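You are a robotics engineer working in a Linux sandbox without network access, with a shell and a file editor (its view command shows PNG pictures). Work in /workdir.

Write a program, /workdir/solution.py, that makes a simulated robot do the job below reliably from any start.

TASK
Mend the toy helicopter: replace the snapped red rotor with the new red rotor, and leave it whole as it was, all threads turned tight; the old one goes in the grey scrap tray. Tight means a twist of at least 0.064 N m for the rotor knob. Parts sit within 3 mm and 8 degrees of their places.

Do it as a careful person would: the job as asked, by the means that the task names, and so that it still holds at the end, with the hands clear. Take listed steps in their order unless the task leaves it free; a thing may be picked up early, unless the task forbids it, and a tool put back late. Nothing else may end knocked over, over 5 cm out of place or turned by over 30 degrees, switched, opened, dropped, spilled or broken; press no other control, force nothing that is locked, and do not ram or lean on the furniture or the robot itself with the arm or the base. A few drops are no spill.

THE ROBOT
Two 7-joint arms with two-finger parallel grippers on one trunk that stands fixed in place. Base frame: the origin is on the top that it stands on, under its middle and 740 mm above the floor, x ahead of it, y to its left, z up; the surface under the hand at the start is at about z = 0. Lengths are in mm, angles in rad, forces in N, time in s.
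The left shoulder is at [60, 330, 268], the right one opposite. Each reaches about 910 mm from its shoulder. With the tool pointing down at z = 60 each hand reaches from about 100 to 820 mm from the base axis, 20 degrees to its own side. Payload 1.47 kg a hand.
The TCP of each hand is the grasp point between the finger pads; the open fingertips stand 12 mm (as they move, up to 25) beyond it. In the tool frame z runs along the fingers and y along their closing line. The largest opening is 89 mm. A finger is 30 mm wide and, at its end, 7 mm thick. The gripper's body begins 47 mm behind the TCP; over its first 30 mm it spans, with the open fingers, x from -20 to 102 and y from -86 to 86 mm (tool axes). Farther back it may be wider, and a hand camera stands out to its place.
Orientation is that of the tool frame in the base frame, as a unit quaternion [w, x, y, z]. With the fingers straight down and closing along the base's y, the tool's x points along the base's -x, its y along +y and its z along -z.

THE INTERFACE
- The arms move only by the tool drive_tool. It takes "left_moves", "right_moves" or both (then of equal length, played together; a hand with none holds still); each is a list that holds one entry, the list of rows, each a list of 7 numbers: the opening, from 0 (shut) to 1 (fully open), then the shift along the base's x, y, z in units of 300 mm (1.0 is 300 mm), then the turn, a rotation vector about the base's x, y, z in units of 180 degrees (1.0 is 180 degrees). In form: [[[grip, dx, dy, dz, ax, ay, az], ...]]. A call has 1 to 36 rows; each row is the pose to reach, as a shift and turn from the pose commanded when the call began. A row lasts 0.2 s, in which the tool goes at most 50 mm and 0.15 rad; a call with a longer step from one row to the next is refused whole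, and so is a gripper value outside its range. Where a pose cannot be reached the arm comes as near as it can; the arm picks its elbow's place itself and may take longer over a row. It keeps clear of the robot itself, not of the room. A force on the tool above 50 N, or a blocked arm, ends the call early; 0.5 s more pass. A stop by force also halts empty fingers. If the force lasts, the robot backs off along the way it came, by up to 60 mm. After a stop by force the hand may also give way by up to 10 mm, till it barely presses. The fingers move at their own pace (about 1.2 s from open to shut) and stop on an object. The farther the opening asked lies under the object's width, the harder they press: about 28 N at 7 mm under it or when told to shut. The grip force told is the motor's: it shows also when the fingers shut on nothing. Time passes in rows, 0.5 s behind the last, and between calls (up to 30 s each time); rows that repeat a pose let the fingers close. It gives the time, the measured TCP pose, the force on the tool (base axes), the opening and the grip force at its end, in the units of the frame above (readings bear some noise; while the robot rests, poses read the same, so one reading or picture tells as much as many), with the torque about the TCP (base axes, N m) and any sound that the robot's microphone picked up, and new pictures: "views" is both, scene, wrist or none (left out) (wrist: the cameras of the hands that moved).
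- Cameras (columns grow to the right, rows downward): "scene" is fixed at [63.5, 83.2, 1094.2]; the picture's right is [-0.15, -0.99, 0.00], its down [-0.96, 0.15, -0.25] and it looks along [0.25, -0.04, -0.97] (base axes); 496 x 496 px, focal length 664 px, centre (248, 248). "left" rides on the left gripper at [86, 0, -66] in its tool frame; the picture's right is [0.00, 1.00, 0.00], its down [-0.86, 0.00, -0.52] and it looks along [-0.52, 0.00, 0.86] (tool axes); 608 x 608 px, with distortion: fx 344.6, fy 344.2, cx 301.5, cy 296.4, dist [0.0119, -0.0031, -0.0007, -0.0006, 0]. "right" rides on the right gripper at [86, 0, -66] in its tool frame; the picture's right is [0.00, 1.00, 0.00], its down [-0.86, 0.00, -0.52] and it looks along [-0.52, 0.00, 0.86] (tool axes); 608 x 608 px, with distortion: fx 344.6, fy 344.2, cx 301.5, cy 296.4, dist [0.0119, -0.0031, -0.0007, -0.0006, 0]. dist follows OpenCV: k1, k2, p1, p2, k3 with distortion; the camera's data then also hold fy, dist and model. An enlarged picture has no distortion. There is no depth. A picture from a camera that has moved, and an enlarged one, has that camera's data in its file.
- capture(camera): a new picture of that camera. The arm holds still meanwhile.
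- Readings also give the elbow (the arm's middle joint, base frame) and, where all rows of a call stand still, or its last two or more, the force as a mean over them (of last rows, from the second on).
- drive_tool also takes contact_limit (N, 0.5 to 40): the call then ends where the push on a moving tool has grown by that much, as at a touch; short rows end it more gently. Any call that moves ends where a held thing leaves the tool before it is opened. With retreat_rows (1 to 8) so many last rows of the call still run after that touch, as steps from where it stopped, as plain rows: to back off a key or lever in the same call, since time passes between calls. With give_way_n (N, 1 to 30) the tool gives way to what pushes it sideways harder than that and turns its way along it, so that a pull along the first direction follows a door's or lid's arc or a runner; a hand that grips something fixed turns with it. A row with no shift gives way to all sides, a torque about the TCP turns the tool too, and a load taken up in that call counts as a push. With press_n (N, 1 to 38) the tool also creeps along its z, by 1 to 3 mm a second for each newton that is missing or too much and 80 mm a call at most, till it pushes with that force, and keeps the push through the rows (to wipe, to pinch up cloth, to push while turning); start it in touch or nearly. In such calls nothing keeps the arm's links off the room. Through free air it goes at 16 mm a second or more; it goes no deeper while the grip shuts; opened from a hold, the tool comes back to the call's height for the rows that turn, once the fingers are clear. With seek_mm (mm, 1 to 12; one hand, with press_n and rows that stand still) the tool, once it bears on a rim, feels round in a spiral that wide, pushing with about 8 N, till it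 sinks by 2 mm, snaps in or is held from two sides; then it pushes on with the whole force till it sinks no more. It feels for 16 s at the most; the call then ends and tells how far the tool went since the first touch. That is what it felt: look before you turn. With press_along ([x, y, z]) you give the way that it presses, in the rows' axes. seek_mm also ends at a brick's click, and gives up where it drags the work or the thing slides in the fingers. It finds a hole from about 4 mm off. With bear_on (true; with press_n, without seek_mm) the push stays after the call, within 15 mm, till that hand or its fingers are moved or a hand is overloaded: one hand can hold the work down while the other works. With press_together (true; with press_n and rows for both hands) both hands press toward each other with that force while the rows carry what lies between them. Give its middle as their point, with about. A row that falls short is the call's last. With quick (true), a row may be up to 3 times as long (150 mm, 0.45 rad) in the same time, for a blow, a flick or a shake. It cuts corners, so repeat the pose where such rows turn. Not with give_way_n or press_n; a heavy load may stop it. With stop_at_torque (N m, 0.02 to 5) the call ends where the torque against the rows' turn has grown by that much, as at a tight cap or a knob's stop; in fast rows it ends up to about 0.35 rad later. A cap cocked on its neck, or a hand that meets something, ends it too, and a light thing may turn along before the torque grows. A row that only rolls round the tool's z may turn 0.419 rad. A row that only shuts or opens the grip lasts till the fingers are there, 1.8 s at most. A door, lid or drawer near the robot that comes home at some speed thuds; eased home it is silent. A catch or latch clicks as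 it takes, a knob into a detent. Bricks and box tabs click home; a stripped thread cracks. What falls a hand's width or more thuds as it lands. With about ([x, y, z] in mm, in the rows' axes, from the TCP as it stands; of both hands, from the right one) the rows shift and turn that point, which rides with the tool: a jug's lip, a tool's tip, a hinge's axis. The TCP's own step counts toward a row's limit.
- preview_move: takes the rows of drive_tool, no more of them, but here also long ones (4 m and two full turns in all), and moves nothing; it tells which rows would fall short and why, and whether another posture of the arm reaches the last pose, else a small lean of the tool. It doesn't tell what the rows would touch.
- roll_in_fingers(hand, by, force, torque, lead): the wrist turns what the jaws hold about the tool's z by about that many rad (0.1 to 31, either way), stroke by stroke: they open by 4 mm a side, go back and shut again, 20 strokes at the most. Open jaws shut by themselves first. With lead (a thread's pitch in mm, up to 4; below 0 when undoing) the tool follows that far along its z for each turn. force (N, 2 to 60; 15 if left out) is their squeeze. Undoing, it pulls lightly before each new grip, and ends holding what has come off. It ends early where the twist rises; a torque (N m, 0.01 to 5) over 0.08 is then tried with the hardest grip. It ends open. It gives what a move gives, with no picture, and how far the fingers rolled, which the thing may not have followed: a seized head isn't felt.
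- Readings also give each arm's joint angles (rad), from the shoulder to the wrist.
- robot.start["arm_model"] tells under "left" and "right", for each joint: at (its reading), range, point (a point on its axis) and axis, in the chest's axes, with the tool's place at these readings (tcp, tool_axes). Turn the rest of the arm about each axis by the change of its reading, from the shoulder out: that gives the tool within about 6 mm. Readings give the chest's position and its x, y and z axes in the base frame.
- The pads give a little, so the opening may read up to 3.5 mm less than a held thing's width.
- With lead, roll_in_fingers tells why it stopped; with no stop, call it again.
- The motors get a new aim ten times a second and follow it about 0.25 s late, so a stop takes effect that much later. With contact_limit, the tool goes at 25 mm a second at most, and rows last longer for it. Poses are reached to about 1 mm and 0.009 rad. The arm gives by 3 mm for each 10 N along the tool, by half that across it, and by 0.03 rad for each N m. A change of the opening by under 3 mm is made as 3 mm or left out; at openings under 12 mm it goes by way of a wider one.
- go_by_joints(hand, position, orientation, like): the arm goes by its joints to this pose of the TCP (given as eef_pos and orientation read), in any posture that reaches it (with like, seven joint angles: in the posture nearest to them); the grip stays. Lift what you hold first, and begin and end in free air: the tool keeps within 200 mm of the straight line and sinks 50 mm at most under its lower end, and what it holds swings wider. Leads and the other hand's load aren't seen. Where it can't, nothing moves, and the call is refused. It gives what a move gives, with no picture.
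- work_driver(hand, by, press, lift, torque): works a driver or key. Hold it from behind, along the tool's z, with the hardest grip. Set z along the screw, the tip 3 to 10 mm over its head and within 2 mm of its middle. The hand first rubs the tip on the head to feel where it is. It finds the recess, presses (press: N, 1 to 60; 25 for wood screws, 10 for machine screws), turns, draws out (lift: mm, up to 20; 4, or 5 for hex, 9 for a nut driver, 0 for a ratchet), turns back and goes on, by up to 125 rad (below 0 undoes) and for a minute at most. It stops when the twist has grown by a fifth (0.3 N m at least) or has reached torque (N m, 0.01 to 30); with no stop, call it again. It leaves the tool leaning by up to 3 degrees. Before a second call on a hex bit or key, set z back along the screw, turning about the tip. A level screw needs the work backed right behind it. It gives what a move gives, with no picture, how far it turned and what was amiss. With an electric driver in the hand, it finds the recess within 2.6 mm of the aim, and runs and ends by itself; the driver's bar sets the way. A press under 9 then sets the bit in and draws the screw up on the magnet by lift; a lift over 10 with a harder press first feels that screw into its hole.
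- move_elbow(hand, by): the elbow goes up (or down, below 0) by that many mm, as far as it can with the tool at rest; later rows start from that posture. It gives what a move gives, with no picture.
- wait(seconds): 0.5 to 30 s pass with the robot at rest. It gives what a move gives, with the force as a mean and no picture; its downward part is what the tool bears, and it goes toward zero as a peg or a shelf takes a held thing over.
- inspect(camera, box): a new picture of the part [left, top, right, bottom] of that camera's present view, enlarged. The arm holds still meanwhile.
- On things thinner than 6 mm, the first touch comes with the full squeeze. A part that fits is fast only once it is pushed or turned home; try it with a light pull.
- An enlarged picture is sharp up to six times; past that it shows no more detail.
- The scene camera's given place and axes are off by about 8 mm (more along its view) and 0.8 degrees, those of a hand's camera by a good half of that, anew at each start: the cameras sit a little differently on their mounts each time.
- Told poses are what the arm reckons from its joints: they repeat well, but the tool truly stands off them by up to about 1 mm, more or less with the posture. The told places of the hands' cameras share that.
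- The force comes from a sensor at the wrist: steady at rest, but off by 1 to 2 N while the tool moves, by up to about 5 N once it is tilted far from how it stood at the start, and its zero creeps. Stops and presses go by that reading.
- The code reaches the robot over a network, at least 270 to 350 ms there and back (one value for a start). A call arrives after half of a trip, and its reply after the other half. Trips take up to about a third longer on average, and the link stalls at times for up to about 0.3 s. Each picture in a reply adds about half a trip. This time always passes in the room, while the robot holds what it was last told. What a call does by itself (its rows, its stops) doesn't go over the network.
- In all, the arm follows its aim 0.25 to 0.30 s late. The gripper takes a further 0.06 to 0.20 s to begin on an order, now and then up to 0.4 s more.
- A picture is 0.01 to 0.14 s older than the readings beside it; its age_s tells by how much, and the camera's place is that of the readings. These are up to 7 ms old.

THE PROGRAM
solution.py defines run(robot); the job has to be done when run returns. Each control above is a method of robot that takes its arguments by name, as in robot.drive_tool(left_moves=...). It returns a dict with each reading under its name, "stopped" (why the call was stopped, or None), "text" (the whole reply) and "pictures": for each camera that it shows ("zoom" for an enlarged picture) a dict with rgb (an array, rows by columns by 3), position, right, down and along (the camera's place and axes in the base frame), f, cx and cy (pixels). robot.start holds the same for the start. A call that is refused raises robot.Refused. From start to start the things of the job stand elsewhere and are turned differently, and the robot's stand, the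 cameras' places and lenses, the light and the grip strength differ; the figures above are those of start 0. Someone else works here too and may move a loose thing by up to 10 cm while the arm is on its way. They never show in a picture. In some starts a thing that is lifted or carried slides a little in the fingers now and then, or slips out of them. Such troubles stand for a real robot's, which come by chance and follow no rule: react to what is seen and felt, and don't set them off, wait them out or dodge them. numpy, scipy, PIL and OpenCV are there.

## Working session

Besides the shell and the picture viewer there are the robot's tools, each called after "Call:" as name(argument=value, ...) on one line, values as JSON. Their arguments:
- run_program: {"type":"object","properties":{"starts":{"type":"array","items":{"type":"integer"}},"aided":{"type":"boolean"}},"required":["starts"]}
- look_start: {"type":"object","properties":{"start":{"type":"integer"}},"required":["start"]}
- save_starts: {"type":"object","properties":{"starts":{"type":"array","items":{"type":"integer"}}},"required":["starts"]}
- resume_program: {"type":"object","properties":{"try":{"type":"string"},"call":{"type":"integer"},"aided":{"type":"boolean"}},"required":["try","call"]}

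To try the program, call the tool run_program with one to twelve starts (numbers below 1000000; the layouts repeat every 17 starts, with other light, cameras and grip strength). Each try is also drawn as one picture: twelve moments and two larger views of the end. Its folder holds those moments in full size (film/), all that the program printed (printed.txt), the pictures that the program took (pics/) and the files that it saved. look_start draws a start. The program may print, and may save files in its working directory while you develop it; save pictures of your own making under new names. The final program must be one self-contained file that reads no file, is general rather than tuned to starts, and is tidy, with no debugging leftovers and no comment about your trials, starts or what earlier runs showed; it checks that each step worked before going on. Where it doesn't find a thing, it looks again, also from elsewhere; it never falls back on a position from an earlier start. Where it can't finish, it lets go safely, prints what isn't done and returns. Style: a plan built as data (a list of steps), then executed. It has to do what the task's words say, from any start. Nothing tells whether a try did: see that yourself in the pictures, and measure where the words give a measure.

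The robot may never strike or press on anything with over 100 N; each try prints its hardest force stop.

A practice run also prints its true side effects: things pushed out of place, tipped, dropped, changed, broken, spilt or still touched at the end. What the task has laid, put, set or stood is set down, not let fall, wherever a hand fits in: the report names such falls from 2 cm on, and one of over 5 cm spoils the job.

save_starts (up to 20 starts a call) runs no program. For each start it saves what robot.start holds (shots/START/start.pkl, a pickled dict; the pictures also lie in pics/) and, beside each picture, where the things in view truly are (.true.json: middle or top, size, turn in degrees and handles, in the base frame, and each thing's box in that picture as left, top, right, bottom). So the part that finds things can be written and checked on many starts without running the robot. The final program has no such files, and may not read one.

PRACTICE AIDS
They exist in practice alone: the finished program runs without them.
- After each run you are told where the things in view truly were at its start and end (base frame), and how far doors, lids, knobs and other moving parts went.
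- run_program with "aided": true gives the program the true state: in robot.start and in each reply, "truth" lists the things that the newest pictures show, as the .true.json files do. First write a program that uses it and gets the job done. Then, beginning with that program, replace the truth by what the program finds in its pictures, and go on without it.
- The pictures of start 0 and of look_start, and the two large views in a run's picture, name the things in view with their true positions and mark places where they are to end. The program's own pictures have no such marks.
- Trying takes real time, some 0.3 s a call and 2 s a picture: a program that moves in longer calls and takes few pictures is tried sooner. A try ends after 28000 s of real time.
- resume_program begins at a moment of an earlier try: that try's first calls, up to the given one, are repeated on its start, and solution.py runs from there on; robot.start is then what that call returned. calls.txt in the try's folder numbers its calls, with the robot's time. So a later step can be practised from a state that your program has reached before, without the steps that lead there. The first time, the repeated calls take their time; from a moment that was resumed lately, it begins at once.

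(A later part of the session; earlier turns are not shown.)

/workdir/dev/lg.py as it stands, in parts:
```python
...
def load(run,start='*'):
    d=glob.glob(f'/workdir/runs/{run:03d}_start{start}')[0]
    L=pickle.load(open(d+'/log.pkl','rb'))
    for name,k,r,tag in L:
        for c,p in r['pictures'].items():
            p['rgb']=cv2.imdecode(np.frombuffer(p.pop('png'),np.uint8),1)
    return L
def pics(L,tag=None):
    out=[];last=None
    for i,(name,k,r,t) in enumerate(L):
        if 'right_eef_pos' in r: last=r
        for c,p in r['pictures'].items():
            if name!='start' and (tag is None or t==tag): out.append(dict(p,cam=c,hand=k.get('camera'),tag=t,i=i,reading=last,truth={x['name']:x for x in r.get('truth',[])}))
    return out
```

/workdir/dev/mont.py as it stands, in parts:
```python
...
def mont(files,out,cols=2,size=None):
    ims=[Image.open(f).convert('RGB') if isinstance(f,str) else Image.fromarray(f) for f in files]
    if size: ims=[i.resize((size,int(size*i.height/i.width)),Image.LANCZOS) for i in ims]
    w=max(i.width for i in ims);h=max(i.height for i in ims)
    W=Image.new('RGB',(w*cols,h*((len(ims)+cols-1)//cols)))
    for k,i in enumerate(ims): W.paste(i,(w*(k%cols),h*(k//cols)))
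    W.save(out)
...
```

```bash
cd /workdir/dev; cat src/70_job.py
```

```text
# ---------------------------------------------------------------- the job

@dataclass(eq=False)
class Part:
    name: str
    section: list
    seat: float                 # its height on the mast
    shape: list = None          # its blades, if it is a rotor
    place: np.ndarray = None
    yaw: float = 0.0
    angle: float = 0.0          # the yaw that it ought to have against the helicopter's nose
    astray: bool = False        # it isn't where it was last seen

    @property
    def height(self):
        return max(z for _, z in self.section)

    @property
    def width(self):
        return 2 * max(r for r, _ in self.section)

    def body(self, on_mast=False, yaw=None):
        tip = MAST_TIP - self.seat
        sections = [self.section, mast(tip)] if on_mast and tip > self.height else [self.section]
        return Body(sections, [(self.yaw if yaw is None else yaw, BLADE_HEIGHT)] if self.shape else [])

    def cover(self, place, yaw):
        """Points that cover it as seen from above."""
        return place + np.outer(range(-75, 76, 15) if self.shape else [0], heading(yaw))


STATIONS = [("right", 350, -40), ("right", 300, 110), ("right", 350, -280), ("left", 350, 420), ("left", 330, 230)]
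STATION_HEIGHT = 350
OVERVIEW = 240          # a TCP height from which the whole helicopter shows
HOVER = 160             # a TCP height with the fingertips just above it
SIDE_VIEW = deg(108)    # the side of the helicopter from which no blade hides its tail
STROKE = deg(260)
FINGERS = np.array([[x, y, 0] for x in (-15, 15) for y in (-40, 0, 40)], float)
PALM = np.array([[x, y, 0] for x in (-30, 15, 60, 102) for y in (-65, -22, 22, 65)], float)


class Job:
    """What is known of the things on the table, and the steps that the plan is made of."""

    def __init__(self, robot):
        self.arms = {hand: Arm(robot, hand) for hand in ("left", "right")}
        self.arm = self.arms["left"]
        self.parts = dict(old=Part("snapped rotor", HUB, 66, SNAPPED_RED), new=Part("new rotor", HUB, 66, WHOLE_RED),
                          spacer=Part("spacer", SPACER, 80), yellow=Part("yellow rotor", HUB, 96, WHOLE_YELLOW),
                          knob=Part("knob", KNOB, 111))
        self.stack = [Part("helicopter", BOSS, 58), *(self.parts[key] for key in ("old", "spacer", "yellow", "knob"))]
        self.mast, self.nose, self.first_nose = None, 0.0, 0.0
        self.tray, self.tray_yaw = None, 0.0
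        self.spares, self.overview = None, None
        self.press = 9.5        # how far below its height the knob is pressed, for the hardest twists

    # ------------------------------------------------------------ changing hands

    def use(self, hand):
        if self.arm.hand != hand:
            self.rest(self.arm)
            self.arm = self.arms[hand]

    def rest(self, arm):
        """Move an arm out of the other's way; the left one stretched, so that its elbow keeps in."""
        if arm.hand == "right":
            arm.travel([350, -280, STATION_HEIGHT], 0.0)
            return
        y = arm.place[1] if self.mast is None else self.mast[1] + 400
        bearing = math.asin(np.clip(y - arm.shoulder[1], 0, 150) / 420)
        roll = math.copysign(deg(140), arm.yaw - arm.bearing(arm.place))
        arm.travel(at_height(arm.shoulder + 420 * heading(bearing), STATION_HEIGHT), bearing + roll)

    # ------------------------------------------------------------ finding things

    def views(self, near=None, yaw=0.0, hands=None):
        """Views to search in, as (view, middle, reach): from above near, then from each station."""
        if near is not None:
            self.arm.travel(at_height(near, OVERVIEW + 30), yaw)
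            yield self.arm.look(), near, 130
        for hand, x, y in STATIONS:
            if hand in (hands or [self.arm.hand]):
                self.use(hand)
                self.arm.travel([x, y, STATION_HEIGHT], 0.0)
                yield self.arm.look(), np.array([x - 50, y, 0.0]), 340

    def clear_of(self, view, z, gap, parts):
        """A test for places at height z that aren't seen within gap of one of the parts."""
        taken = [view.slide(part.place + BLADE_HEIGHT * UP, z + BLADE_HEIGHT) for part in parts
                 if part.place is not None and part is not self.arm.load]
        return lambda places: np.all([np.linalg.norm(places[..., :2] - other[:2], axis=-1) > gap for other in taken]
                                     + [places[..., 0] > 0], 0)

    def set_mast(self, place):
        self.mast = at_height(place, 0)
        for part in self.stack:
            part.place = at_height(place, part.seat)

    def find_helicopter(self):
        yellow = self.parts["yellow"]
        shape, z, least = (WHOLE_YELLOW, yellow.seat, 0.55) if yellow in self.stack else (HELICOPTER, 0, 0.42)
        for view, middle, reach in self.views(self.mast, self.nose + SIDE_VIEW):
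            place, _, score = find_shape(view, shape, at_height(middle, z), reach)
            if score > least:
                self.set_mast(place)
                self.read_yaws(view)
                return
        raise Trouble("the helicopter isn't to be seen")

    def find_tray(self):
        hands = ["right", "left"] if self.tray is None else None
        for view, middle, reach in self.views(self.tray, self.across_tray(), hands):
            allowed = self.clear_of(view, 0, 120, [self.parts["new"]])
            place, yaw, score = find_shape(view, TRAY, at_height(middle, 0), reach, allowed)
            if score > 0.32:
                self.tray, self.tray_yaw = place, yaw
                return
        raise Trouble("the scrap tray isn't to be seen")

    def across_tray(self):
        return 0.0 if self.tray is None else self.handy(self.tray, self.tray_yaw + math.pi / 2)

    def find(self, part):
        """Search for a part that lies loose."""
        others = [other for other in self.parts.values() if other is not part]
        for view, middle, reach in self.views(part.place, self.arm.yaw):
            allowed = self.clear_of(view, 2, 30 if part.shape else 15, others)
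            if part.shape:
                place, yaw, score = find_shape(view, part.shape, at_height(middle, 2), reach, allowed)
                if score > 0.55:
                    part.place, part.yaw, part.astray = place, yaw, False
                    return
            else:
                for guess in find_round(view, part.body(), at_height(middle, 2), reach, allowed)[:4]:
                    place = self.measure(part.body(), guess, reach=6, depth=4)
                    if place is not None:
                        part.place, part.astray = place, False
                        return
        raise Trouble(f"the {part.name} isn't to be seen")

    def measure(self, body, guess, reach, depth=0.0):
        """The place of a body near guess, from an enlarged picture; None if it isn't there."""
        view = self.arm.look_at(guess + 12 * UP, 24 + reach)
        place, score = fit(view, body, guess, reach, depth)
        return place if score > 0.2 else None

    def measure_mast(self, reach):
        """Locate the mast by the topmost thing on it, which must be at its seat."""
        top = self.stack[-1]
        place = self.measure(top.body(on_mast=True), at_height(self.mast, top.seat), reach)
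        if place is not None:
            self.set_mast(place)
        return place is not None

    def read_yaws(self, view):
        self.nose = find_yaw(view, HELICOPTER, self.mast)[0]
        for part in self.stack:
            if part.shape:
                part.yaw = find_yaw(view, part.shape, part.place)[0]

    def look_over(self):
        """Locate the helicopter from above, with its yaw and that of its rotors."""
        for _ in range(4):
            side = self.nose + SIDE_VIEW
            self.arm.travel(at_height(self.mast, OVERVIEW), side)
            if not self.measure_mast(reach=18):
                self.find_helicopter()
            elif self.arm.load:
                return
            else:
                self.read_yaws(self.arm.look())
                if abs(wrap(self.nose + SIDE_VIEW - side)) < deg(30):
                    return
        raise Trouble("the mast isn't to be seen")

    def calibrate(self):
        """Learn how the camera sits on its mount from four views of the topmost part on the mast."""
        arm, top = self.arm, self.stack[-1]
        if arm.calibrated:
            return
        arm.mount = np.zeros(6)
        self.find_helicopter()
        sightings, guess = [], top.place
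        for z, roll, reach in ((OVERVIEW + 30, 0, 20), (HOVER + 5, 120, 16), (HOVER + 5, 0, 10), (HOVER + 5, -120, 6)):
            arm.travel(at_height(guess, z), arm.bearing(guess) + deg(roll), AJAR)
            view = arm.look_at(guess + 12 * UP, 24 + reach)
            place, score = fit(view, top.body(on_mast=True), guess, reach, depth=0.7 * reach)
            if score < 0.2:
                raise Trouble(f"the {top.name} isn't where it was seen before")
            sightings.append((view, place + top.height * UP))
            arm.mount, point, error = solve_mount(sightings, top.seat + top.height)
            guess = point - top.height * UP
        if error > 1.5:
            raise Trouble(f"the views of the {top.name} disagree by {error:.1f} mm")
        arm.calibrated = True
        self.set_mast(guess)

    # ------------------------------------------------------------ choosing where and how to hold

    def handy(self, place, yaw):
        """Of yaw and its opposite, the one that rolls the hand least."""
        return min(yaw, yaw + math.pi, key=lambda a: abs(self.arm.roll(place, a)))

    def lying(self, but):
        """Points that cover the loose parts but one."""
        return [point for part in self.parts.values() if part is not but and part not in self.stack
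                for point in part.cover(part.place, part.yaw)]

    def gaps(self, part, places, yaw, lying):
        """The least gap from a part at each of the places, and the hand on it, to the known things."""
        tall = [(self.mast, 90), (self.mast - 100 * heading(self.nose), 25), (np.zeros(3), 55),
                *((arm.shoulder, 75) for arm in self.arms.values())]
        below = np.vstack([FINGERS @ turned(yaw).T, part.cover(0, yaw)])
        gaps = [np.linalg.norm(places[:, None, :2] + points[:, :2] - middle[:2], axis=-1).min(1) - radius
                for points, things in ((PALM @ turned(yaw).T, tall), (below, tall + [(point, 14) for point in lying]))
                for middle, radius in things]
        return np.min(gaps, 0)

    def grip_yaw(self, part):
        arm = self.arm
        if part in self.stack:
            return self.handy(part.place, part.yaw) if part.shape else arm.yaw
        yaws = [yaw for yaw in part.yaw + np.radians(range(0, 360, 180 if part.shape else 30))
                if abs(arm.roll(part.place, yaw)) < MOST_ROLL]
        return max(yaws, key=lambda yaw: min(self.gaps(part, part.place[None], yaw, self.lying(part))[0], 20)
                   - abs(wrap(yaw - part.yaw)) * (0 if part.shape else 10) - abs(arm.roll(part.place, yaw)))

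    def free_spot(self, part):
        """A place and yaw at which the part can lie on the table with room for the hand."""
        arm, yellow = self.arm, self.parts["yellow"]
        lying = self.lying(part)
        if yellow in self.stack and part is not yellow:
            lying += list(yellow.cover(*self.free_spot(yellow)))
        room = Room(View(self.overview, self.arms["right"].mount))
        places = np.array([(x, y, 0.0) for x in range(100, 410, 10) for y in range(-330, 210, 10)
                           if 200 < apart((x, y), arm.shoulder) < 600])
        bearings = np.array([arm.bearing(place) for place in places])
        past_trunk = (abs(bearings) > deg(68)) & (np.linalg.norm(places - arm.shoulder, axis=1) > 280)
        choices = []
        for yaw in np.radians(range(0, 360, 15)):
            below = places[:, None] + np.vstack([FINGERS @ turned(yaw).T, 1.15 * part.cover(0, yaw)])
            above = places[:, None] + PALM @ turned(yaw).T
            over_tray = np.any([np.linalg.norm(above - tray, axis=-1) < 150 for tray in (self.tray, self.spares)], 0)
            gap = np.min([room.around(below).min(1), np.where(over_tray, np.inf, room.around(above)).min(1) + 15,
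                          self.gaps(part, places, yaw, lying)], 0)
            worth = np.minimum(gap, 30) - 0.02 * np.linalg.norm(places - self.mast, axis=1)
            worth[past_trunk | (abs(wrap(yaw - bearings)) > MOST_ROLL - deg(10))] = -np.inf
            choices.append((worth.max(), gap[worth.argmax()], yaw, places[worth.argmax()]))
        _, gap, yaw, place = max(choices, key=lambda choice: choice[0])
        if gap < 0:
            raise Trouble(f"there is no free spot for the {part.name}")
        return place, yaw

    # ------------------------------------------------------------ taking and putting

    def sight(self, part):
        """Hover over a part and locate it closely; tells whether it is there."""
        arm = self.arm
        if part in self.stack:
            self.look_over()
            arm.travel(at_height(part.place, HOVER), self.grip_yaw(part), AJAR)
            return self.measure_mast(reach=6)
        arm.travel(part.place + (part.height + FINGER + 22) * UP, self.grip_yaw(part), AJAR)
        place = self.measure(part.body(), part.place, reach=14, depth=5)
        if place is None:
            return False
        floor = TRAY_FLOOR if place[2] > TRAY_FLOOR / 2 else 0
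        view = arm.look()
        part.place = view.slide(place, floor)
        if part.shape:
            part.yaw = find_yaw(view, part.shape, part.place)[0]
        return True

    def close_on(self, part, yaw):
        arm = self.arm
        arm.move(at_height(part.place, arm.place[2]), yaw)
        arm.shift(part.place[2] + GRIP, contact_limit=8)
        arm.move(opening=0)
        if not arm.grips(part):
            raise Trouble(f"the fingers have missed the {part.name}")

    def take(self, part):
        arm = self.arm
        if arm.load is part:
            return
        for _ in range(3):
            if part.astray:
                self.find(part)
            if self.sight(part):
                break
            part.astray = part not in self.stack
        else:
            raise Trouble(f"the {part.name} can't be located")
        self.close_on(part, arm.yaw + wrap(part.yaw - arm.yaw, math.pi) if part.shape else None)
        self.lift(part)

    def lift(self, part):
        self.arm.load = part
        if part in self.stack:
            self.stack.remove(part)
        self.arm.shift(CARRY, pace=15)

    def put(self, part, place, yaw):
        arm = self.arm
        arm.travel(at_height(place, CARRY), yaw)
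        arm.shift(place[2] + GRIP + 30)
        arm.shift(place[2] + GRIP + 10, contact_limit=8)
        if arm.touch_down(place[2] + GRIP + 4.5, place[2] + GRIP - 10) is None:
            raise Trouble(f"nothing bears the {part.name}")
        arm.let_go()
        part.place, part.yaw = place, arm.yaw
        arm.shift(CARRY)

    def hold_over_mast(self, part, yaw):
        """Bring the held part above the mast's tip; gives its place relative to the TCP."""
        arm = self.arm
        for _ in range(3):
            aside = 25 * heading(yaw + math.pi / 2)
            arm.travel(at_height(self.mast + aside, CARRY - 5), yaw)
            if self.measure_mast(reach=8):
                break
            self.look_over()
        else:
            raise Trouble("the mast isn't to be seen")
        tcp, attitude = arm.read("eef_pos"), arm.measured_attitude()
        view = arm.look_at(tcp - 20 * UP, 30)
        place, score = fit(view, part.body(yaw=0.0), tcp - GRIP * UP, reach=8, depth=8, attitude=attitude)
        if score < 0.15:
            raise Trouble(f"the {part.name} sits askew in the fingers")
        offset = place - tcp
        arm.move(at_height(self.mast, MAST_TIP + 4) - offset, pace=15)
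        return offset

    # ------------------------------------------------------------ turning the knob

    def grip_knob(self, roll):
        """Locate the knob between the open fingers and take hold of it."""
        arm, knob = self.arm, self.parts["knob"]
        for _ in range(3):
            if apart(arm.place, self.mast) < 6 and arm.place[2] < HOVER:
                arm.move(yaw=arm.bearing(arm.place) + roll)
            else:
                arm.travel(at_height(self.mast, HOVER + 5), arm.bearing(self.mast) + roll, AJAR)
            place = self.measure(knob.body(), knob.place, reach=6, depth=3)
            if place is not None:
                break
            self.look_over()
        else:
            raise Trouble("the knob isn't to be seen")
        knob.seat = place[2]
        self.set_mast(place)
        arm.move(at_height(place, arm.place[2]))
        if arm.place[2] > place[2] + GRIP + 5:
            arm.shift(place[2] + GRIP + 2, contact_limit=8)
        arm.shift(place[2] + GRIP + 0.5)
        arm.move(opening=0, settle=True)
        if not arm.grips(knob):
            raise Trouble("the fingers have missed the knob")

    def turn_knob(self, by, press, **how):
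        """Turn the gripped knob, aiming press mm too low so that the table holds the helicopter."""
        arm = self.arm
        arm.shift(self.parts["knob"].seat + GRIP - press, pace=3)
        return arm.move(yaw=arm.yaw + by, settle=True, **how)

    def release_knob(self):
        self.arm.ease()
        self.arm.let_go()

    # ------------------------------------------------------------ the steps

    def survey(self):
        self.use("right")
        self.overview = next(self.views())[0].data
        self.find_helicopter()
        self.find(self.parts["new"])
        self.spares = self.parts["new"].place
        self.find_tray()
        self.use("right")
        self.rest(self.arms["left"])

    def note_rotors(self):
        self.look_over()
        self.first_nose = self.nose
        for key, model in (("yellow", "yellow"), ("new", "old")):
            self.parts[key].angle = self.parts[model].yaw - self.nose

    def loosen_knob(self):
        self.grip_knob(-deg(60))
        idle = self.arm.twist()
        self.turn_knob(deg(50), self.press, swing=0.08)
        stuck = abs(self.arm.twist() - idle) > 0.05
        self.release_knob()
        if stuck:
            self.press += 2
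            self.straighten()
            raise Trouble("the knob hasn't come loose")

    def unscrew_knob(self):
        arm, knob = self.arm, self.parts["knob"]
        idle = None
        for _ in range(16):
            self.grip_knob(-STROKE / 2)
            self.turn_knob(STROKE, press=5)
            arm.ease()
            z = arm.place[2]
            if idle is not None and knob.seat > THREAD_START - 2:
                arm.shift(z + 4)
                if arm.steady_push() > idle - WEIGHT / 2:
                    arm.shift(HOVER, pace=10)
                    if self.measure(self.stack[-2].body(on_mast=True), self.stack[-2].place, reach=3) is not None:
                        knob.seat = THREAD_START
                        self.lift(knob)
                        return
                arm.shift(z, pace=5)
            arm.let_go()
            idle = arm.steady_push()
        raise Trouble("the knob doesn't come off")

    def lay_aside(self, key):
        part = self.parts[key]
        self.take(part)
        self.put(part, *self.free_spot(part))
        if not self.sight(part):
            part.astray = True
            raise Trouble(f"the {part.name} isn't where it was put")

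    def use_tray_hand(self):
        self.use("right" if apart(self.tray, self.arms["right"].shoulder) < 640 else "left")

    def scrap(self, key):
        part = self.parts[key]
        self.take(part)
        self.find_tray()
        self.put(part, at_height(self.tray, TRAY_FLOOR), self.handy(self.tray, self.tray_yaw))
        self.find_tray()
        self.find(part)
        ends = (part.place - self.tray + np.outer([-86, 86], heading(part.yaw))) @ turned(self.tray_yaw)
        if (abs(ends[:, :2]) > TRAY_INSIDE).any():
            raise Trouble(f"the {part.name} doesn't lie inside the tray")

    def thread_on(self, part, yaw):
        """Lower the held part over the mast's tip until it rests on its seat."""
        arm = self.arm
        offset = self.hold_over_mast(part, yaw)
        tip, seat = MAST_TIP - offset[2], part.seat - offset[2]
        if seat < tip - 10:
            free = arm.steady_push()
            for z in (tip - 2, tip - 5):
                arm.shift(z, pace=4, settle=True)
                if arm.push() - free > 4:
                    raise Trouble(f"the {part.name} has missed the mast's tip")
            arm.shift(seat + 6, pace=10)
        z = arm.touch_down(min(seat + 3, tip), seat - 8)
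        if z is None or z > min(seat + 8, tip - 1.9):
            raise Trouble(f"the {part.name} doesn't go home on the mast")

    def mount(self, key):
        arm, part = self.arm, self.parts[key]
        self.take(part)
        self.thread_on(part, self.handy(self.mast, self.nose + part.angle if part.shape else self.nose + SIDE_VIEW))
        arm.let_go()
        part.yaw = arm.yaw
        self.stack.append(part)
        self.set_mast(self.mast)
        arm.shift(HOVER)
        if not self.measure_mast(reach=4):
            raise Trouble(f"the {part.name} isn't seen on the mast")

    def start_knob(self):
        arm, knob = self.arm, self.parts["knob"]
        self.take(knob)
        knob.seat = THREAD_START
        self.thread_on(knob, arm.bearing(self.mast) + STROKE / 2)
        arm.shift(arm.place[2] - 3, pace=3)
        arm.move(yaw=arm.yaw - STROKE, settle=True)
        self.release_knob()
        knob.seat -= THREAD_PITCH * STROKE / (2 * math.pi)
        self.stack.append(knob)
        self.set_mast(self.mast)

    def screw_knob(self):
        knob = self.parts["knob"]
        for _ in range(12):
            self.grip_knob(STROKE / 2)
            nearly_home = knob.seat < KNOB_HOME + 1.5
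            ran_on = self.turn_knob(-STROKE, press=6 if nearly_home else 5, swing=0.2 if nearly_home else 0.38,
                                    stop_at_torque=0.04)
            self.release_knob()
            if nearly_home and not ran_on:
                return
        raise Trouble("the knob doesn't run home")

    def tighten_knob(self):
        arm = self.arm
        self.grip_knob(deg(60))
        idle, twists = arm.twist(), []
        while len(twists) < 25:
            self.turn_knob(-deg(4), self.press)
            twists.append(abs(arm.twist() - idle))
            if twists[-1] > 1.8 * TIGHT or (len(twists) > 5 and min(twists[-6:]) > 1.25 * TIGHT):
                break
        self.release_knob()
        if twists[-1] <= 1.25 * TIGHT:
            raise Trouble(f"the knob has only taken {twists[-1]:.2f} N m")

    def straighten(self):
        """Turn the helicopter back by its tight knob, if it has crept round."""
        for _ in range(4):
            self.look_over()
            error = wrap(self.first_nose - self.nose)
            if abs(error) < deg(12):
                return
            self.grip_knob(-error / 2)
            self.turn_knob(error, press=0, swing=0.1)
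            self.release_knob()
            self.nose += error
        raise Trouble("the helicopter stays turned")

    def true_rotors(self):
        """Turn each rotor by a blade until it stands as the one before it did."""
        arm = self.arm
        for _ in range(5):
            self.look_over()
            errors = [(wrap(self.nose + part.angle - part.yaw, math.pi), part) for part in self.stack if part.shape]
            error, part = max(errors, key=lambda entry: abs(entry[0]))
            if abs(error) < deg(4):
                return
            blade = max(part.yaw, part.yaw + math.pi, key=lambda a: apart(self.mast + 55 * heading(a), (0, 0)))
            arm.travel(at_height(self.mast + 55 * heading(blade), HOVER), self.handy(self.mast, blade), AJAR)
            arm.shift(part.seat + 2 + FINGER, contact_limit=8)
            arm.move(opening=23)
            steps, yaw = np.linspace(0, error + math.copysign(deg(2), error), 12), arm.yaw
            arm.play([(at_height(self.mast + 55 * heading(blade + a), arm.place[2]), yaw + a, 0.0) for a in steps])
            arm.let_go()
        raise Trouble(f"the {part.name} stays {math.degrees(abs(error)):.0f} degrees off")

    def withdraw(self):
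        self.rest(self.arm)

    # ------------------------------------------------------------ after trouble

    def recover(self):
        """Get the hand into free air, and take note of a part that has left it."""
        arm = self.arm
        part, arm.load = arm.load, None
        arm.ease()
        if part and arm.grips(part):
            arm.load = part
        else:
            arm.let_go()
            if part:
                part.place, part.astray = at_height(arm.place, 0), True
        arm.shift(max(arm.place[2], CARRY), pace=15)

    def give_up(self):
        """Set down what the hand holds and move it clear."""
        if self.arm.load:
            self.put(self.arm.load, *self.free_spot(self.arm.load))
        self.withdraw()
```

```bash
cd /workdir/dev; cat src/80_plan.py; cat log2.py; cat rep.py; cat lg.py; cat mk.sh; ls /workdir /workdir/dev
```

```text
# ---------------------------------------------------------------- the plan

PLAN = [
    ("find the helicopter, the new rotor and the scrap tray", Job.survey),
    ("calibrate the camera", Job.calibrate),
    ("note how the rotors stand", Job.note_rotors),
    ("loosen the knob", Job.loosen_knob),
    ("unscrew the knob", Job.unscrew_knob),
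    ("lay the knob aside", Job.lay_aside, "knob"),
    ("lay the yellow rotor aside", Job.lay_aside, "yellow"),
    ("lay the spacer aside", Job.lay_aside, "spacer"),
    ("change to the hand that reaches the scrap tray", Job.use_tray_hand),
    ("calibrate that hand's camera", Job.calibrate),
    ("put the snapped rotor in the scrap tray", Job.scrap, "old"),
    ("change to the right hand", Job.use, "right"),
    ("mount the new rotor", Job.mount, "new"),
    ("turn the new rotor true", Job.true_rotors),
    ("mount the spacer", Job.mount, "spacer"),
    ("mount the yellow rotor", Job.mount, "yellow"),
    ("start the knob on its thread", Job.start_knob),
    ("screw the knob down", Job.screw_knob),
    ("tighten the knob", Job.tighten_knob),
    ("stand the helicopter as it stood", Job.straighten),
    ("turn both rotors true", Job.true_rotors),
    ("move the hand clear", Job.withdraw),
]
ATTEMPTS = 4


def run(robot):
    job = Job(robot)

    def works(title, action, *arguments):
        try:
            action(job, *arguments)
            return True
        except (Trouble, robot.Refused) as trouble:
            print(f"{title}: {trouble}")
            return False

    for index, step in enumerate(PLAN):
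        for _ in range(ATTEMPTS):
            if works(*step):
                break
            works("get clear", Job.recover)
        else:
            works("let go", Job.give_up)
            print("Not done: " + "; ".join(title for title, *_ in PLAN[index:]) + ".")
            return
    print("The helicopter is mended.")


# ---- development logging ----
import pickle as _pk, traceback as _tb, time as _time
class _Log:
    def __init__(s, robot):
        s._r = robot; s.start = robot.start; s.Refused = robot.Refused; s.items = [('start', {}, s._slim(robot.start), '')]; s.tag = ''; s.T = {}; s.t = 0; s.last = robot.start
    def _slim(s, r):
        r = dict(r)
        r['pictures'] = {c: {**{k: v for k, v in p.items() if k != 'rgb'}, 'png': cv2.imencode('.png', p['rgb'])[1].tobytes()} for c, p in r.get('pictures', {}).items()}
        return r
    def __getattr__(s, name):
        f = getattr(s._r, name)
        def g(**k):
            r = f(**k); s.items.append((name, k, s._slim(r), s.tag + ':' + '<'.join(x.name for x in _tb.extract_stack()[-2:-8:-1] if not x.name.startswith(('<', '_')))))
            for t in r.get('truth', []): s.T[t['name']] = t
            if 'time' in r: s.t = r['time']; s.last = r
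            if r.get('stopped') and 'torque grew' not in r['stopped']: print('   !! call', len(s.items) - 1, r['stopped'])
            for l in r['text'].split('\n'):
                if any(w in l for w in ('leant', 'sound', 'heard', 'thud', 'crack', 'short')): print('   !! call', len(s.items) - 1, l)
            return r
        return g
    def save(s): _pk.dump(s.items, open('log.pkl', 'wb'))
_lg = None
def _short(v):
    if isinstance(v, Part): return v.name
    if isinstance(v, (tuple, list)): return '(' + ', '.join(_short(x) for x in v) + ')'
    if isinstance(v, np.ndarray): return str(np.round(v, 1).tolist())
    if isinstance(v, (float, np.floating)): return '%.2f' % v
    return str(v) if isinstance(v, (str, int, bool, np.bool_, type(None))) else '.'
def _trace(owner, name, after=None):
    f = owner[name] if isinstance(owner, dict) else getattr(owner, name)
    def g(*a, **k):
        r = f(*a, **k)
        print('     ', len(_lg.items) - 1, name, _short(r), after(*a) if after else '')
        return r
    if isinstance(owner, dict): owner[name] = g
    else: setattr(owner, name, g)
def _truth(*a):
    return ' '.join('%s %s y%.0f t%.0f;' % (n.split()[-2 if n.endswith('rotor') and n[0] == 'y' else 0 if n.endswith('rotor') else -1], [int(v) for v in t['centre']], t['yaw'], t['tilt']) for n, t in _lg.T.items() if 'rotor' in n or n == 'toy helicopter')
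def _arm(a, *r): return 'z %.1f F %s Tz %.2f w %.1f' % (a.read('eef_pos')[2], a.read('ft_force').tolist(), a.twist(), a.read('grip_width'))
_trace(globals(), 'fit', lambda v, b, g, *a: 'guess ' + _short(g)); _trace(globals(), 'find_shape'); _trace(globals(), 'solve_mount')
_trace(Job, 'read_yaws', lambda j, v: 'nose %.1f ' % math.degrees(j.nose) + ' '.join('%s %.1f' % (p.name, math.degrees(p.yaw)) for p in j.stack if p.shape))
_trace(Job, 'turn_knob', lambda j, *a: _arm(j.arm)); _trace(Job, 'free_spot'); _trace(Job, 'hold_over_mast', _truth); _trace(Job, 'close_on', lambda j, *a: _arm(j.arm))
_trace(Arm, 'touch_down', _arm); _trace(Arm, 'steady_push')
def _step(title, action):
    def g(job, *a):
        _lg.tag = title; print('==', title, 'call', len(_lg.items), 't', _lg.t)
        try: action(job, *a)
        finally: print('   truth:', _truth())
    return g
PLAN = [(t, _step(t, f), *a) for t, f, *a in PLAN]
_run = run
def run(robot):
    global _lg
    _lg = _Log(robot)
    try: _run(_lg)
    finally: _lg.save()
import sys,re,glob
run=int(sys.argv[1]); thr=float(sys.argv[2]) if len(sys.argv)>2 else .27
for d in sorted(glob.glob(f'/workdir/runs/{run:03d}_start*'),key=lambda d:int(d.split('start')[1])):
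    print('#####',d.split('/')[-1]); step=''; shown=True
    for l in open(d+'/printed.txt'):
        l=l.rstrip()
        if l.startswith('=='): step=l; shown=False; continue
        out=False
        m=re.search(r' fit \(.*\], ([-\d.]+)\)',l)
        if m: out=float(m.group(1))<thr
        elif '!!' in l or not l.startswith(' '): out=True
        elif 'hold_over' in l:
            v=eval(re.search(r'\[.*?\]',l).group(0)); out=abs(v[0])>1.5 or abs(v[1])>1.5 or abs(v[2]+27.2)>1.5
        if out:
            if not shown: print(step); shown=True
            print(l[:260])
import pickle,numpy as np,cv2,glob,sys
from scipy.spatial.transform import Rotation as Rot
sys.path.insert(0,'/workdir/dev')
from mont import mont
np.set_printoptions(suppress=True,precision=3,linewidth=200)
def load(run,start='*'):
    d=glob.glob(f'/workdir/runs/{run:03d}_start{start}')[0]
    L=pickle.load(open(d+'/log.pkl','rb'))
    for name,k,r,tag in L:
        for c,p in r['pictures'].items():
            p['rgb']=cv2.imdecode(np.frombuffer(p.pop('png'),np.uint8),1)
    return L
def pics(L,tag=None):
    out=[];last=None
    for i,(name,k,r,t) in enumerate(L):
        if 'right_eef_pos' in r: last=r
        for c,p in r['pictures'].items():
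            if name!='start' and (tag is None or t==tag): out.append(dict(p,cam=c,hand=k.get('camera'),tag=t,i=i,reading=last,truth={x['name']:x for x in r.get('truth',[])}))
    return out
#!/bin/bash
cd /workdir/dev; cat src/*.py > sol.py
/workdir:
dev
pics
runs
shots
solution.py
start0
tab.py

/workdir/dev:
a1.py
a2.py
a3.py
a4.py
a5.py
base.py
cams.py
e1.py
e2.py
e3.py
e4.py
e5.py
e6.py
e7.py
lg.py
log.py
log2.py
mk.sh
mont.py
rep.py
sol.py
src
t1.py
t2.py
t2b.py
t2c.py
t3.py
v1.py
v10.py
v2.py
v3.py
v4.py
v5.py
v6.py
v7.py
v8.py
v9.py
vis.py
```

```bash
cd /workdir/dev; ls ../runs | tail -20; sed -n '/lay the yellow/,/lay the spacer/p' ../runs/015_start9/printed.txt | cut -c1-330; cat mont.py
```

```text
007_start16
008_start16
009_start16
010_start16
011_start16
012_start16
013_start16
014_start0
014_start1
014_start2
014_start3
014_start4
014_start5
014_start6
014_start7
014_start8
015_start0
015_start16
015_start7
015_start9
== lay the yellow rotor aside call 166 t 297.6
      168 fit ([233.0, 167.1, 96.0], 0.45) guess [231.9, 166.8, 96.0]
      169 read_yaws None nose 262.0 snapped rotor 282.7 yellow rotor 189.0
      171 fit ([232.3, 167.3, 96.0], 0.46) guess [233.0, 167.1, 96.0]
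      174 close_on None z 122.5 F [0.2, -0.2, 0.3] Tz 0.00 w 21.1
      175 free_spot ([180.0, -40.0, 0.0], 5.24) 
      179 steady_push 0.20 
      185 touch_down 26.30 z 26.3 F [0.5, 0.5, 2.4] Tz 0.01 w 21.1
      189 fit ([173.5, -39.4, 2.3], 0.09) guess [180.0, -40.0, 0.0]
   truth: helicopter [237, 204, 61] y-97 t0; new [351, -71, 11] y-80 t0; yellow [206, -88, 7] y-59 t0; knob [380, 160, 8] y-73 t0; snapped [229, 182, 73] y-77 t0; spacer [232, 167, 88] y-98 t0;
lay the yellow rotor aside: the yellow rotor isn't where it was put
== lay the yellow rotor aside call 193 t 339.6
      194 find_shape ([206.2, -90.0, 2.0], 5.25, 0.72) 
      197 fit ([207.5, -90.3, 0.6], 0.43) guess [206.2, -90.0, 2.0]
      201 close_on None z 26.9 F [0.3, -0.2, 0.4] Tz -0.01 w 21.1
      202 free_spot ([180.0, -40.0, 0.0], 5.24) 
      206 steady_push 0.20 
      213 touch_down 25.50 z 25.5 F [-0.3, -0.9, 2.6] Tz -0.01 w 20.8
      217 fit ([180.0, -39.4, -0.7], 0.37) guess [180.0, -40.0, 0.0]
   truth: helicopter [237, 204, 61] y-97 t0; new [351, -71, 11] y-80 t0; yellow [180, -40, 7] y121 t0; knob [380, 160, 8] y-73 t0; snapped [229, 182, 73] y-77 t0; spacer [232, 167, 88] y-98 t0;
== lay the spacer aside call 219 t 385.4
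import sys
from PIL import Image
def mont(files,out,cols=2,size=None):
    ims=[Image.open(f).convert('RGB') if isinstance(f,str) else Image.fromarray(f) for f in files]
    if size: ims=[i.resize((size,int(size*i.height/i.width)),Image.LANCZOS) for i in ims]
    w=max(i.width for i in ims);h=max(i.height for i in ims)
    W=Image.new('RGB',(w*cols,h*((len(ims)+cols-1)//cols)))
    for k,i in enumerate(ims): W.paste(i,(w*(k%cols),h*(k//cols)))
    W.save(out)
if __name__=='__main__':
    mont(sys.argv[4:],sys.argv[1],int(sys.argv[2]),int(sys.argv[3]) or None)
```

```bash
cd /workdir/dev; sed -n '/== loosen/,/lay the knob/p' ../runs/015_start9/printed.txt | cut -c1-250;  sed -n '/== start the knob/,$p' ../runs/015_start9/printed.txt | cut -c1-250
```

```text
== loosen the knob call 43 t 85.5
      44 fit ([228.1, 163.0, 111.0], 0.39) guess [227.8, 162.4, 111.0]
      50 turn_knob True z 138.7 F [0.9, -0.7, 13.8] Tz -0.02 w 27.7
   truth: helicopter [235, 199, 61] y-102 t0; new [351, -71, 11] y-80 t0; yellow [227, 162, 103] y6 t0; knob [227, 162, 119] y-52 t0; snapped [225, 178, 73] y-82 t0; spacer [227, 162, 88] y-102 t0;
== unscrew the knob call 53 t 103.0
      54 fit ([228.1, 162.7, 111.3], 0.41) guess [228.1, 163.0, 111.0]
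      59 turn_knob True z 139.9 F [-0.3, -3.2, 10.8] Tz -0.01 w 27.7
      62 steady_push 0.10 
      64 fit ([229.5, 163.4, 112.0], 0.40) guess [228.1, 162.7, 111.3]
      69 turn_knob True z 140.3 F [0.7, -1.5, 10.2] Tz -0.02 w 28.1
      72 steady_push 0.20 
      74 fit ([229.5, 163.8, 112.4], 0.40) guess [229.5, 163.4, 112.0]
      79 turn_knob True z 140.7 F [1.3, -1.8, 10.1] Tz -0.03 w 28.1
      82 steady_push 0.10 
      84 fit ([229.8, 164.0, 113.7], 0.41) guess [229.5, 163.8, 112.4]
      89 turn_knob True z 142.2 F [0.1, -1.3, 10.0] Tz -0.02 w 27.7
      92 steady_push 0.00 
      94 fit ([230.5, 165.0, 114.4], 0.41) guess [229.8, 164.0, 113.7]
      99 turn_knob True z 143.0 F [1.4, -1.8, 10.7] Tz -0.01 w 27.1
      102 steady_push 0.10 
      104 fit ([230.7, 165.7, 115.1], 0.41) guess [230.5, 165.0, 114.4]
      109 turn_knob True z 142.6 F [1.4, -2.2, 9.8] Tz -0.01 w 27.7
      112 steady_push 0.00 
      114 fit ([230.9, 166.8, 115.6], 0.42) guess [230.7, 165.7, 115.1]
      119 turn_knob True z 143.7 F [1.4, -0.2, 11.0] Tz -0.02 w 28.1
      122 steady_push -1.30 
      125 steady_push 0.30 
      127 fit ([231.2, 166.3, 116.3], 0.42) guess [230.9, 166.8, 115.6]
      132 turn_knob True z 144.8 F [-0.2, -1.8, 10.4] Tz -0.02 w 27.7
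      135 steady_push -1.10 
      138 steady_push 0.10 
      140 fit ([231.9, 166.8, 117.0], 0.41) guess [231.2, 166.3, 116.3]
      145 turn_knob True z 144.5 F [0.4, -1.0, 8.2] Tz 0.00 w 27.7
      148 steady_push 0.10 
      150 fit ([232.6, 167.1, 96.0], 0.32) guess [231.9, 166.8, 96.0]
   truth: helicopter [237, 203, 61] y-97 t0; new [351, -71, 11] y-80 t0; yellow [232, 167, 103] y10 t0; knob [232, 167, 155] y128 t0; snapped [229, 182, 73] y-77 t0; spacer [232, 167, 88] y-98 t0;
== lay the knob aside call 152 t 273.8
== start the knob on its thread call 383 t 655.1
      386 fit ([380.5, 160.5, -0.1], 0.26) guess [380.5, 160.3, 0.0]
      390 close_on None z 27.8 F [0.2, -0.3, 0.2] Tz -0.01 w 27.7
      394 fit ([233.4, 169.1, 96.0], 0.38) guess [232.7, 169.1, 96.0]
      395 fit ([243.2, 146.5, 141.8], 0.36) guess [241.8, 146.2, 142.7]
      396 hold_over_mast [1.4, 0.3, -28.1] helicopter [237, 205, 61] y-98 t0; new [232, 168, 73] y-76 t0; yellow [233, 169, 103] y-168 t0; knob [232, 169, 133] y127 t0; snapped [340, 430, 11] y106 t0; spacer [232, 168, 88] y-99 t0;
      397 steady_push -0.10 
      402 touch_down 144.40 z 144.4 F [0.3, 0.1, 0.5] Tz -0.01 w 27.7
   truth: helicopter [237, 205, 61] y-98 t0; new [231, 168, 73] y-76 t0; yellow [232, 169, 103] y-168 t0; knob [232, 169, 124] y-132 t0; snapped [340, 430, 11] y106 t0; spacer [232, 168, 88] y-99 t0;
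== screw the knob down call 407 t 696.8
      408 fit ([232.6, 168.9, 116.0], 0.43) guess [233.4, 169.1, 116.7]
      413 turn_knob True z 142.8 F [0.4, 1.1, 6.3] Tz 0.01 w 27.7
      417 fit ([232.7, 168.0, 115.1], 0.43) guess [232.6, 168.9, 116.0]
      422 turn_knob True z 141.9 F [-0.1, -0.2, 7.9] Tz 0.00 w 28.1
      426 fit ([232.9, 167.8, 114.8], 0.43) guess [232.7, 168.0, 115.1]
      431 turn_knob False z 142.3 F [-0.1, -0.6, 0.6] Tz -0.01 w 27.7
      435 fit ([233.2, 168.7, 114.7], 0.44) guess [232.9, 167.8, 114.8]
      440 turn_knob False z 142.0 F [0.2, -0.6, 0.6] Tz -0.02 w 28.1
      444 fit ([233.9, 170.6, 114.7], 0.43) guess [233.2, 168.7, 114.7]
      449 turn_knob True z 141.9 F [-0.2, 0.1, 6.9] Tz 0.01 w 28.1
      453 fit ([234.9, 171.0, 113.6], 0.43) guess [233.9, 170.6, 114.7]
      458 turn_knob False z 141.1 F [0.4, -0.8, 0.4] Tz -0.01 w 27.7
      462 fit ([235.2, 174.2, 113.3], 0.43) guess [234.9, 171.0, 113.6]
      467 turn_knob True z 140.5 F [-0.1, 1.1, 7.1] Tz -0.01 w 27.7
      471 fit ([236.4, 173.9, 112.9], 0.42) guess [235.2, 174.2, 113.3]
      476 turn_knob True z 139.8 F [0.1, 0.9, 6.9] Tz 0.00 w 27.7
      480 fit ([237.1, 174.0, 112.3], 0.42) guess [236.4, 173.9, 112.9]
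      485 turn_knob True z 139.7 F [0.3, 1.3, 8.5] Tz 0.00 w 27.7
      489 fit ([238.2, 173.7, 111.1], 0.43) guess [237.1, 174.0, 112.3]
      494 turn_knob False z 138.4 F [0.2, -0.9, 0.5] Tz -0.02 w 27.7
   truth: helicopter [245, 212, 61] y-100 t0; new [238, 175, 73] y-78 t0; yellow [238, 175, 103] y-172 t0; knob [238, 176, 119] y142 t0; snapped [340, 430, 11] y106 t0; spacer [239, 176, 88] y-90 t0;
== tighten the knob call 497 t 859.8
      498 fit ([238.8, 176.2, 111.1], 0.41) guess [238.2, 173.7, 111.1]
      503 turn_knob True z 138.8 F [-1.5, -4.2, 14.8] Tz 0.04 w 27.7
      505 turn_knob True z 138.8 F [-1.4, -3.0, 14.2] Tz 0.08 w 27.7
      507 turn_knob True z 138.7 F [-1.2, -2.8, 14.0] Tz 0.09 w 27.7
      509 turn_knob True z 138.7 F [-1.2, -2.9, 14.1] Tz 0.11 w 27.7
   truth: helicopter [246, 213, 61] y-101 t0; new [239, 176, 73] y-79 t0; yellow [239, 176, 103] y-173 t0; knob [239, 176, 119] y126 t0; snapped [340, 430, 11] y106 t0; spacer [240, 177, 88] y-91 t0;
== stand the helicopter as it stood call 512 t 879.0
      514 fit ([239.8, 176.7, 111.1], 0.26) guess [238.8, 176.2, 111.1]
      515 read_yaws None nose 258.0 new rotor 279.9 yellow rotor 5.4
   truth: helicopter [246, 213, 61] y-101 t0; new [239, 176, 73] y-79 t0; yellow [239, 176, 103] y-173 t0; knob [239, 176, 119] y126 t0; snapped [340, 430, 11] y106 t0; spacer [240, 177, 88] y-91 t0;
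== turn both rotors true call 516 t 882.2
      517 fit ([239.6, 176.6, 111.1], 0.28) guess [239.8, 176.7, 111.1]
      518 read_yaws None nose 258.0 new rotor 100.0 yellow rotor 5.3
   truth: helicopter [246, 213, 61] y-101 t0; new [239, 176, 73] y-79 t0; yellow [239, 176, 103] y-173 t0; knob [239, 176, 119] y126 t0; snapped [340, 430, 11] y106 t0; spacer [240, 177, 88] y-91 t0;
== move the hand clear call 519 t 884.6
   truth: helicopter [246, 213, 61] y-101 t0; new [239, 176, 73] y-79 t0; yellow [239, 176, 103] y-173 t0; knob [239, 176, 119] y126 t0; snapped [340, 430, 11] y106 t0; spacer [240, 177, 88] y-91 t0;
The helicopter is mended.
```

```bash
cd /workdir/dev; ls ../runs/015_start9; cat > e8.py <<'E'
from lg import *
L=load(15,9)
for i in range(176,196):
    n,k,r,t=L[i]
    tr={x['name']:x for x in r.get('truth',[])}
    y=[v for kk,v in tr.items() if 'yellow' in kk]
    print(i,n,t.split(':')[1][:40],r.get('time'),r.get('right_eef_pos'),r.get('right_ft_force'),r.get('right_grip_width'),y[0]['centre'] if y else None)
P=[p for p in pics(L) if p['i'] in (189,194)]
mont([p['rgb'] for p in P],'/tmp/a.png',2,500)
E
python3 e8.py; grep -n -i -E "someone|moved|slid|slip" ../runs/015_start*/*.txt | head
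```

```text
calls.txt
film
film.png
log.pkl
pics
printed.txt
solution.py
176 drive_tool play<move<travel<put<lay_aside 315.8 [179.3, -40.5, 174.1] [0.1, -0.2, 0.0] 21.1 [179.0, -41.0, 155.0]
177 drive_tool play<move<shift<put<lay_aside 317.3 [179.8, -40.4, 57.1] [0.5, -1.2, 0.1] 21.1 [180.0, -41.0, 38.0]
178 drive_tool play<move<shift<put<lay_aside 318.9 [179.2, -40.1, 36.6] [0.2, -0.4, 0.1] 21.1 [179.0, -40.0, 17.0]
179 wait steady_push<g<touch_down<g<put<lay_aside 320.8 [179.3, -40.0, 36.9] [0.3, -0.4, 0.2] 21.1 [179.0, -40.0, 18.0]
180 drive_tool play<move<shift<touch_down<g 322.2 [179.2, -39.8, 31.4] [0.2, -0.3, 0.0] 21.1 [179.0, -40.0, 12.0]
181 drive_tool play<move<shift<touch_down<g 323.6 [179.4, -39.8, 30.6] [0.2, -0.3, 0.1] 21.1 [179.0, -40.0, 11.0]
182 drive_tool play<move<shift<touch_down<g 325.1 [179.3, -39.9, 28.3] [0.2, -0.3, 0.1] 21.1 [179.0, -40.0, 9.0]
183 drive_tool play<move<shift<touch_down<g 326.5 [179.7, -39.8, 26.7] [0.2, -0.3, 0.2] 21.1 [180.0, -40.0, 7.0]
184 drive_tool play<move<shift<touch_down<g 327.9 [179.9, -39.6, 26.3] [0.2, 0.0, 2.1] 21.1 [180.0, -40.0, 7.0]
185 drive_tool play<move<shift<ease<touch_down 329.4 [179.8, -39.6, 26.3] [0.5, 0.5, 2.4] 21.1 [180.0, -40.0, 7.0]
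186 drive_tool play<move<let_go<put<lay_aside 330.8 [179.3, -40.5, 25.8] [0.4, -0.2, 0.2] 43.9 [179.0, -40.0, 7.0]
187 drive_tool play<move<shift<put<lay_aside 332.4 [179.6, -40.4, 174.7] [0.5, -0.2, 0.0] 43.9 [179.0, -40.0, 7.0]
188 drive_tool play<move<travel<sight<lay_aside 333.9 [180.1, -39.9, 61.3] [0.1, -0.4, 0.3] 43.9 [187.0, -54.0, 7.0]
189 inspect look_at<measure<sight<lay_aside<g<works None None None None [206.0, -88.0, 7.0]
190 drive_tool play<move<shift<ease<recover 336.1 [180.0, -39.8, 61.0] [0.2, -0.4, 0.1] 43.9 [207.0, -91.0, 7.0]
191 drive_tool play<move<let_go<recover<works 337.2 [180.1, -39.8, 61.1] [0.3, -0.3, 0.0] 43.9 [207.0, -91.0, 7.0]
192 drive_tool play<move<shift<recover<works 339.6 [180.3, -40.3, 174.6] [0.2, -0.3, 0.0] 43.9 [207.0, -91.0, 7.0]
193 drive_tool play<move<travel<views<find 341.0 [179.5, -40.6, 270.1] [0.1, -0.2, 0.1] 43.9 [207.0, -91.0, 7.0]
194 capture look<views<find<take<lay_aside<g None None None None [207.0, -91.0, 7.0]
195 drive_tool play<move<travel<sight<take 348.4 [206.7, -90.0, 269.3] [0.2, -0.5, 0.1] 43.9 [207.0, -91.0, 7.0]
```

```bash
cd /workdir/dev; cat > e8.py <<'E'
from lg import *
L=load(15,0)
for i,(n,k,r,t) in enumerate(L):
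    if 'lay the knob' in t and i<175:
        print(i,n,t.split(':')[1][:40],r.get('right_eef_pos'),r.get('right_ft_force'), [l for l in r['text'].split('\n') if not l.startswith(('left_','right_','time','chest','truth'))][:3] if n=='drive_tool' else '')
print(L[160][2]['text'][:1500]); print(L[160][2].keys())
E
python3 e8.py | cut -c1-420
```

```text
143 drive_tool play<move<travel<put<lay_aside [200.0, -176.0, 174.6] [-0.5, 0.1, -0.3] ["right joints allow a turn about the tool's z of: [1.571, -6.283]"]
144 drive_tool play<move<travel<put<lay_aside [200.1, -179.4, 174.6] [-0.3, -0.1, -0.4] ["right joints allow a turn about the tool's z of: [1.396, -6.283]"]
145 drive_tool play<move<shift<put<lay_aside [200.0, -179.9, 57.1] [-0.7, 0.3, -0.2] ["right joints allow a turn about the tool's z of: [1.047, -5.934]"]
146 drive_tool play<move<shift<put<lay_aside [200.3, -180.0, 37.2] [0.0, -0.2, -0.3] ["right joints allow a turn about the tool's z of: [0.0, -5.061]"]
147 wait steady_push<g<touch_down<g<put<lay_aside [200.1, -180.1, 37.0] [-0.2, -0.3, -0.2] 
148 drive_tool play<move<shift<touch_down<g [199.8, -179.9, 31.9] [-0.3, 0.0, -0.6] ["right joints allow a turn about the tool's z of: [0.0, -4.887]"]
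149 drive_tool play<move<shift<touch_down<g [200.1, -179.9, 30.0] [-0.3, 0.2, -0.2] ["right joints allow a turn about the tool's z of: [0.0, -4.887]"]
150 drive_tool play<move<shift<touch_down<g [200.1, -179.8, 30.1] [-0.2, 0.1, -0.3] ["right joints allow a turn about the tool's z of: [0.0, -4.887]"]
151 drive_tool play<move<shift<touch_down<g [200.1, -179.8, 30.1] [-0.2, 0.3, -0.1] ["right joints allow a turn about the tool's z of: [0.0, -4.887]"]
152 drive_tool play<move<shift<touch_down<g [200.1, -179.8, 30.1] [-0.3, 0.2, -0.2] ["right joints allow a turn about the tool's z of: [0.0, -4.887]"]
153 drive_tool play<move<shift<touch_down<g [200.1, -179.8, 30.1] [-0.3, 0.3, -0.3] ["right joints allow a turn about the tool's z of: [0.0, -4.887]"]
154 drive_tool play<move<shift<touch_down<g [200.1, -179.8, 30.1] [-0.3, 0.1, -0.3] ["right joints allow a turn about the tool's z of: [0.0, -4.887]"]
155 drive_tool play<move<shift<touch_down<g [200.1, -179.8, 30.1] [-0.3, 0.2, -0.4] ["right joints allow a turn about the tool's z of: [0.0, -4.887]"]
156 drive_tool play<move<shift<touch_down<g [200.1, -179.8, 30.1] [-0.2, 0.2, -0.1] ["right joints allow a turn about the tool's z of: [0.0, -4.887]"]
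157 drive_tool play<move<shift<touch_down<g [200.1, -179.8, 30.1] [-0.2, 0.1, -0.2] ["right joints allow a turn about the tool's z of: [0.0, -4.887]"]
158 drive_tool play<move<shift<ease<recover [200.3, -179.1, 41.8] [-0.3, -0.1, -0.4] ["right joints allow a turn about the tool's z of: [0.0, -5.061]"]
159 drive_tool play<move<shift<recover<works [199.9, -179.9, 187.4] [-0.2, -0.2, -0.6] ["right joints allow a turn about the tool's z of: [1.396, -6.283]"]
160 drive_tool play<move<travel<put<lay_aside [199.8, -179.8, 186.9] [-0.2, -0.1, -0.5] ["right joints allow a turn about the tool's z of: [1.396, -6.283]"]
161 drive_tool play<move<shift<ease<recover [200.3, -180.5, 198.4] [-0.5, -0.2, -0.4] ["right joints allow a turn about the tool's z of: [1.396, -6.283]"]
162 drive_tool play<move<shift<recover<works [200.2, -180.5, 198.4] [-0.6, -0.2, -0.5] ["right joints allow a turn about the tool's z of: [1.396, -6.283]"]
163 drive_tool play<move<travel<put<lay_aside [199.7, -180.0, 186.3] [-0.2, 0.1, -0.1] ["right joints allow a turn about the tool's z of: [1.396, -6.283]"]
164 drive_tool play<move<shift<ease<recover [200.0, -179.6, 198.0] [-0.3, 0.1, -0.9] ["right joints allow a turn about the tool's z of: [1.396, -6.283]"]
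165 drive_tool play<move<shift<recover<works [200.0, -179.7, 197.9] [-0.3, 0.0, -0.8] ["right joints allow a turn about the tool's z of: [1.396, -6.283]"]
166 drive_tool play<move<travel<put<lay_aside [200.2, -180.0, 186.8] [0.2, -0.4, 0.0] ["right joints allow a turn about the tool's z of: [1.396, -6.283]"]
167 drive_tool play<move<shift<ease<recover [199.9, -180.0, 198.9] [-0.1, 0.2, -0.5] ["right joints allow a turn about the tool's z of: [1.396, -6.283]"]
168 drive_tool play<move<shift<recover<works [199.8, -180.0, 198.8] [0.1, 0.3, -0.3] ["right joints allow a turn about the tool's z of: [1.396, -6.283]"]
169 drive_tool play<move<travel<put<give_up [200.3, -179.8, 186.8] [-0.5, -0.2, -0.3] ["right joints allow a turn about the tool's z of: [1.396, -6.283]"]
time: 293.9
left_eef_pos: [478.5, 358.4, 350.0]
left_orientation: [0.0, -0.374, 0.928, 0.001]
left_ft_force: [0.0, -0.2, -0.1]
left_ft_torque: [0.04, -0.01, 0.02]
left_grip_width: 88.8
left_gripper_force: 0.0
left_joint angles: [0.429, -0.222, -0.435, 1.901, -0.094, 1.443, -2.36]
left_elbow: [53.0, 358.1, 563.9]
right_eef_pos: [199.8, -179.8, 186.9]
right_orientation: [0.0, 0.793, -0.609, 0.002]
right_ft_force: [-0.2, -0.1, -0.5]
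right_ft_torque: [0.01, -0.04, 0.01]
right_grip_width: 27.3
right_gripper_force: 28.3
right_joint angles: [0.499, -1.047, 0.288, 2.894, 0.257, 1.286, 1.881]
right_elbow: [-147.9, -426.1, 457.9]
right joints allow a turn about the tool's z of: [1.396, -6.283]
chest position: [0.0, -0.1, 268.0]
chest axes: [[1.0, 0.0, 0.0], [0.0, 1.0, 0.0], [0.0, 0.0, 1.0]]
dict_keys(['stopped', 'text', 'time', 'left_eef_pos', 'left_orientation', 'left_ft_force', 'left_ft_torque', 'left_grip_width', 'left_gripper_force', 'left_joint angles', 'left_elbow', 'right_eef_pos', 'right_orientation', 'right_ft_force', 'right_ft_torque', 'right_grip_width', 'right_gripper_force', 'right_joint angles', 'right_elbow', "right joints allow a turn about the tool's z of", 'chest position', 'chest axes
```

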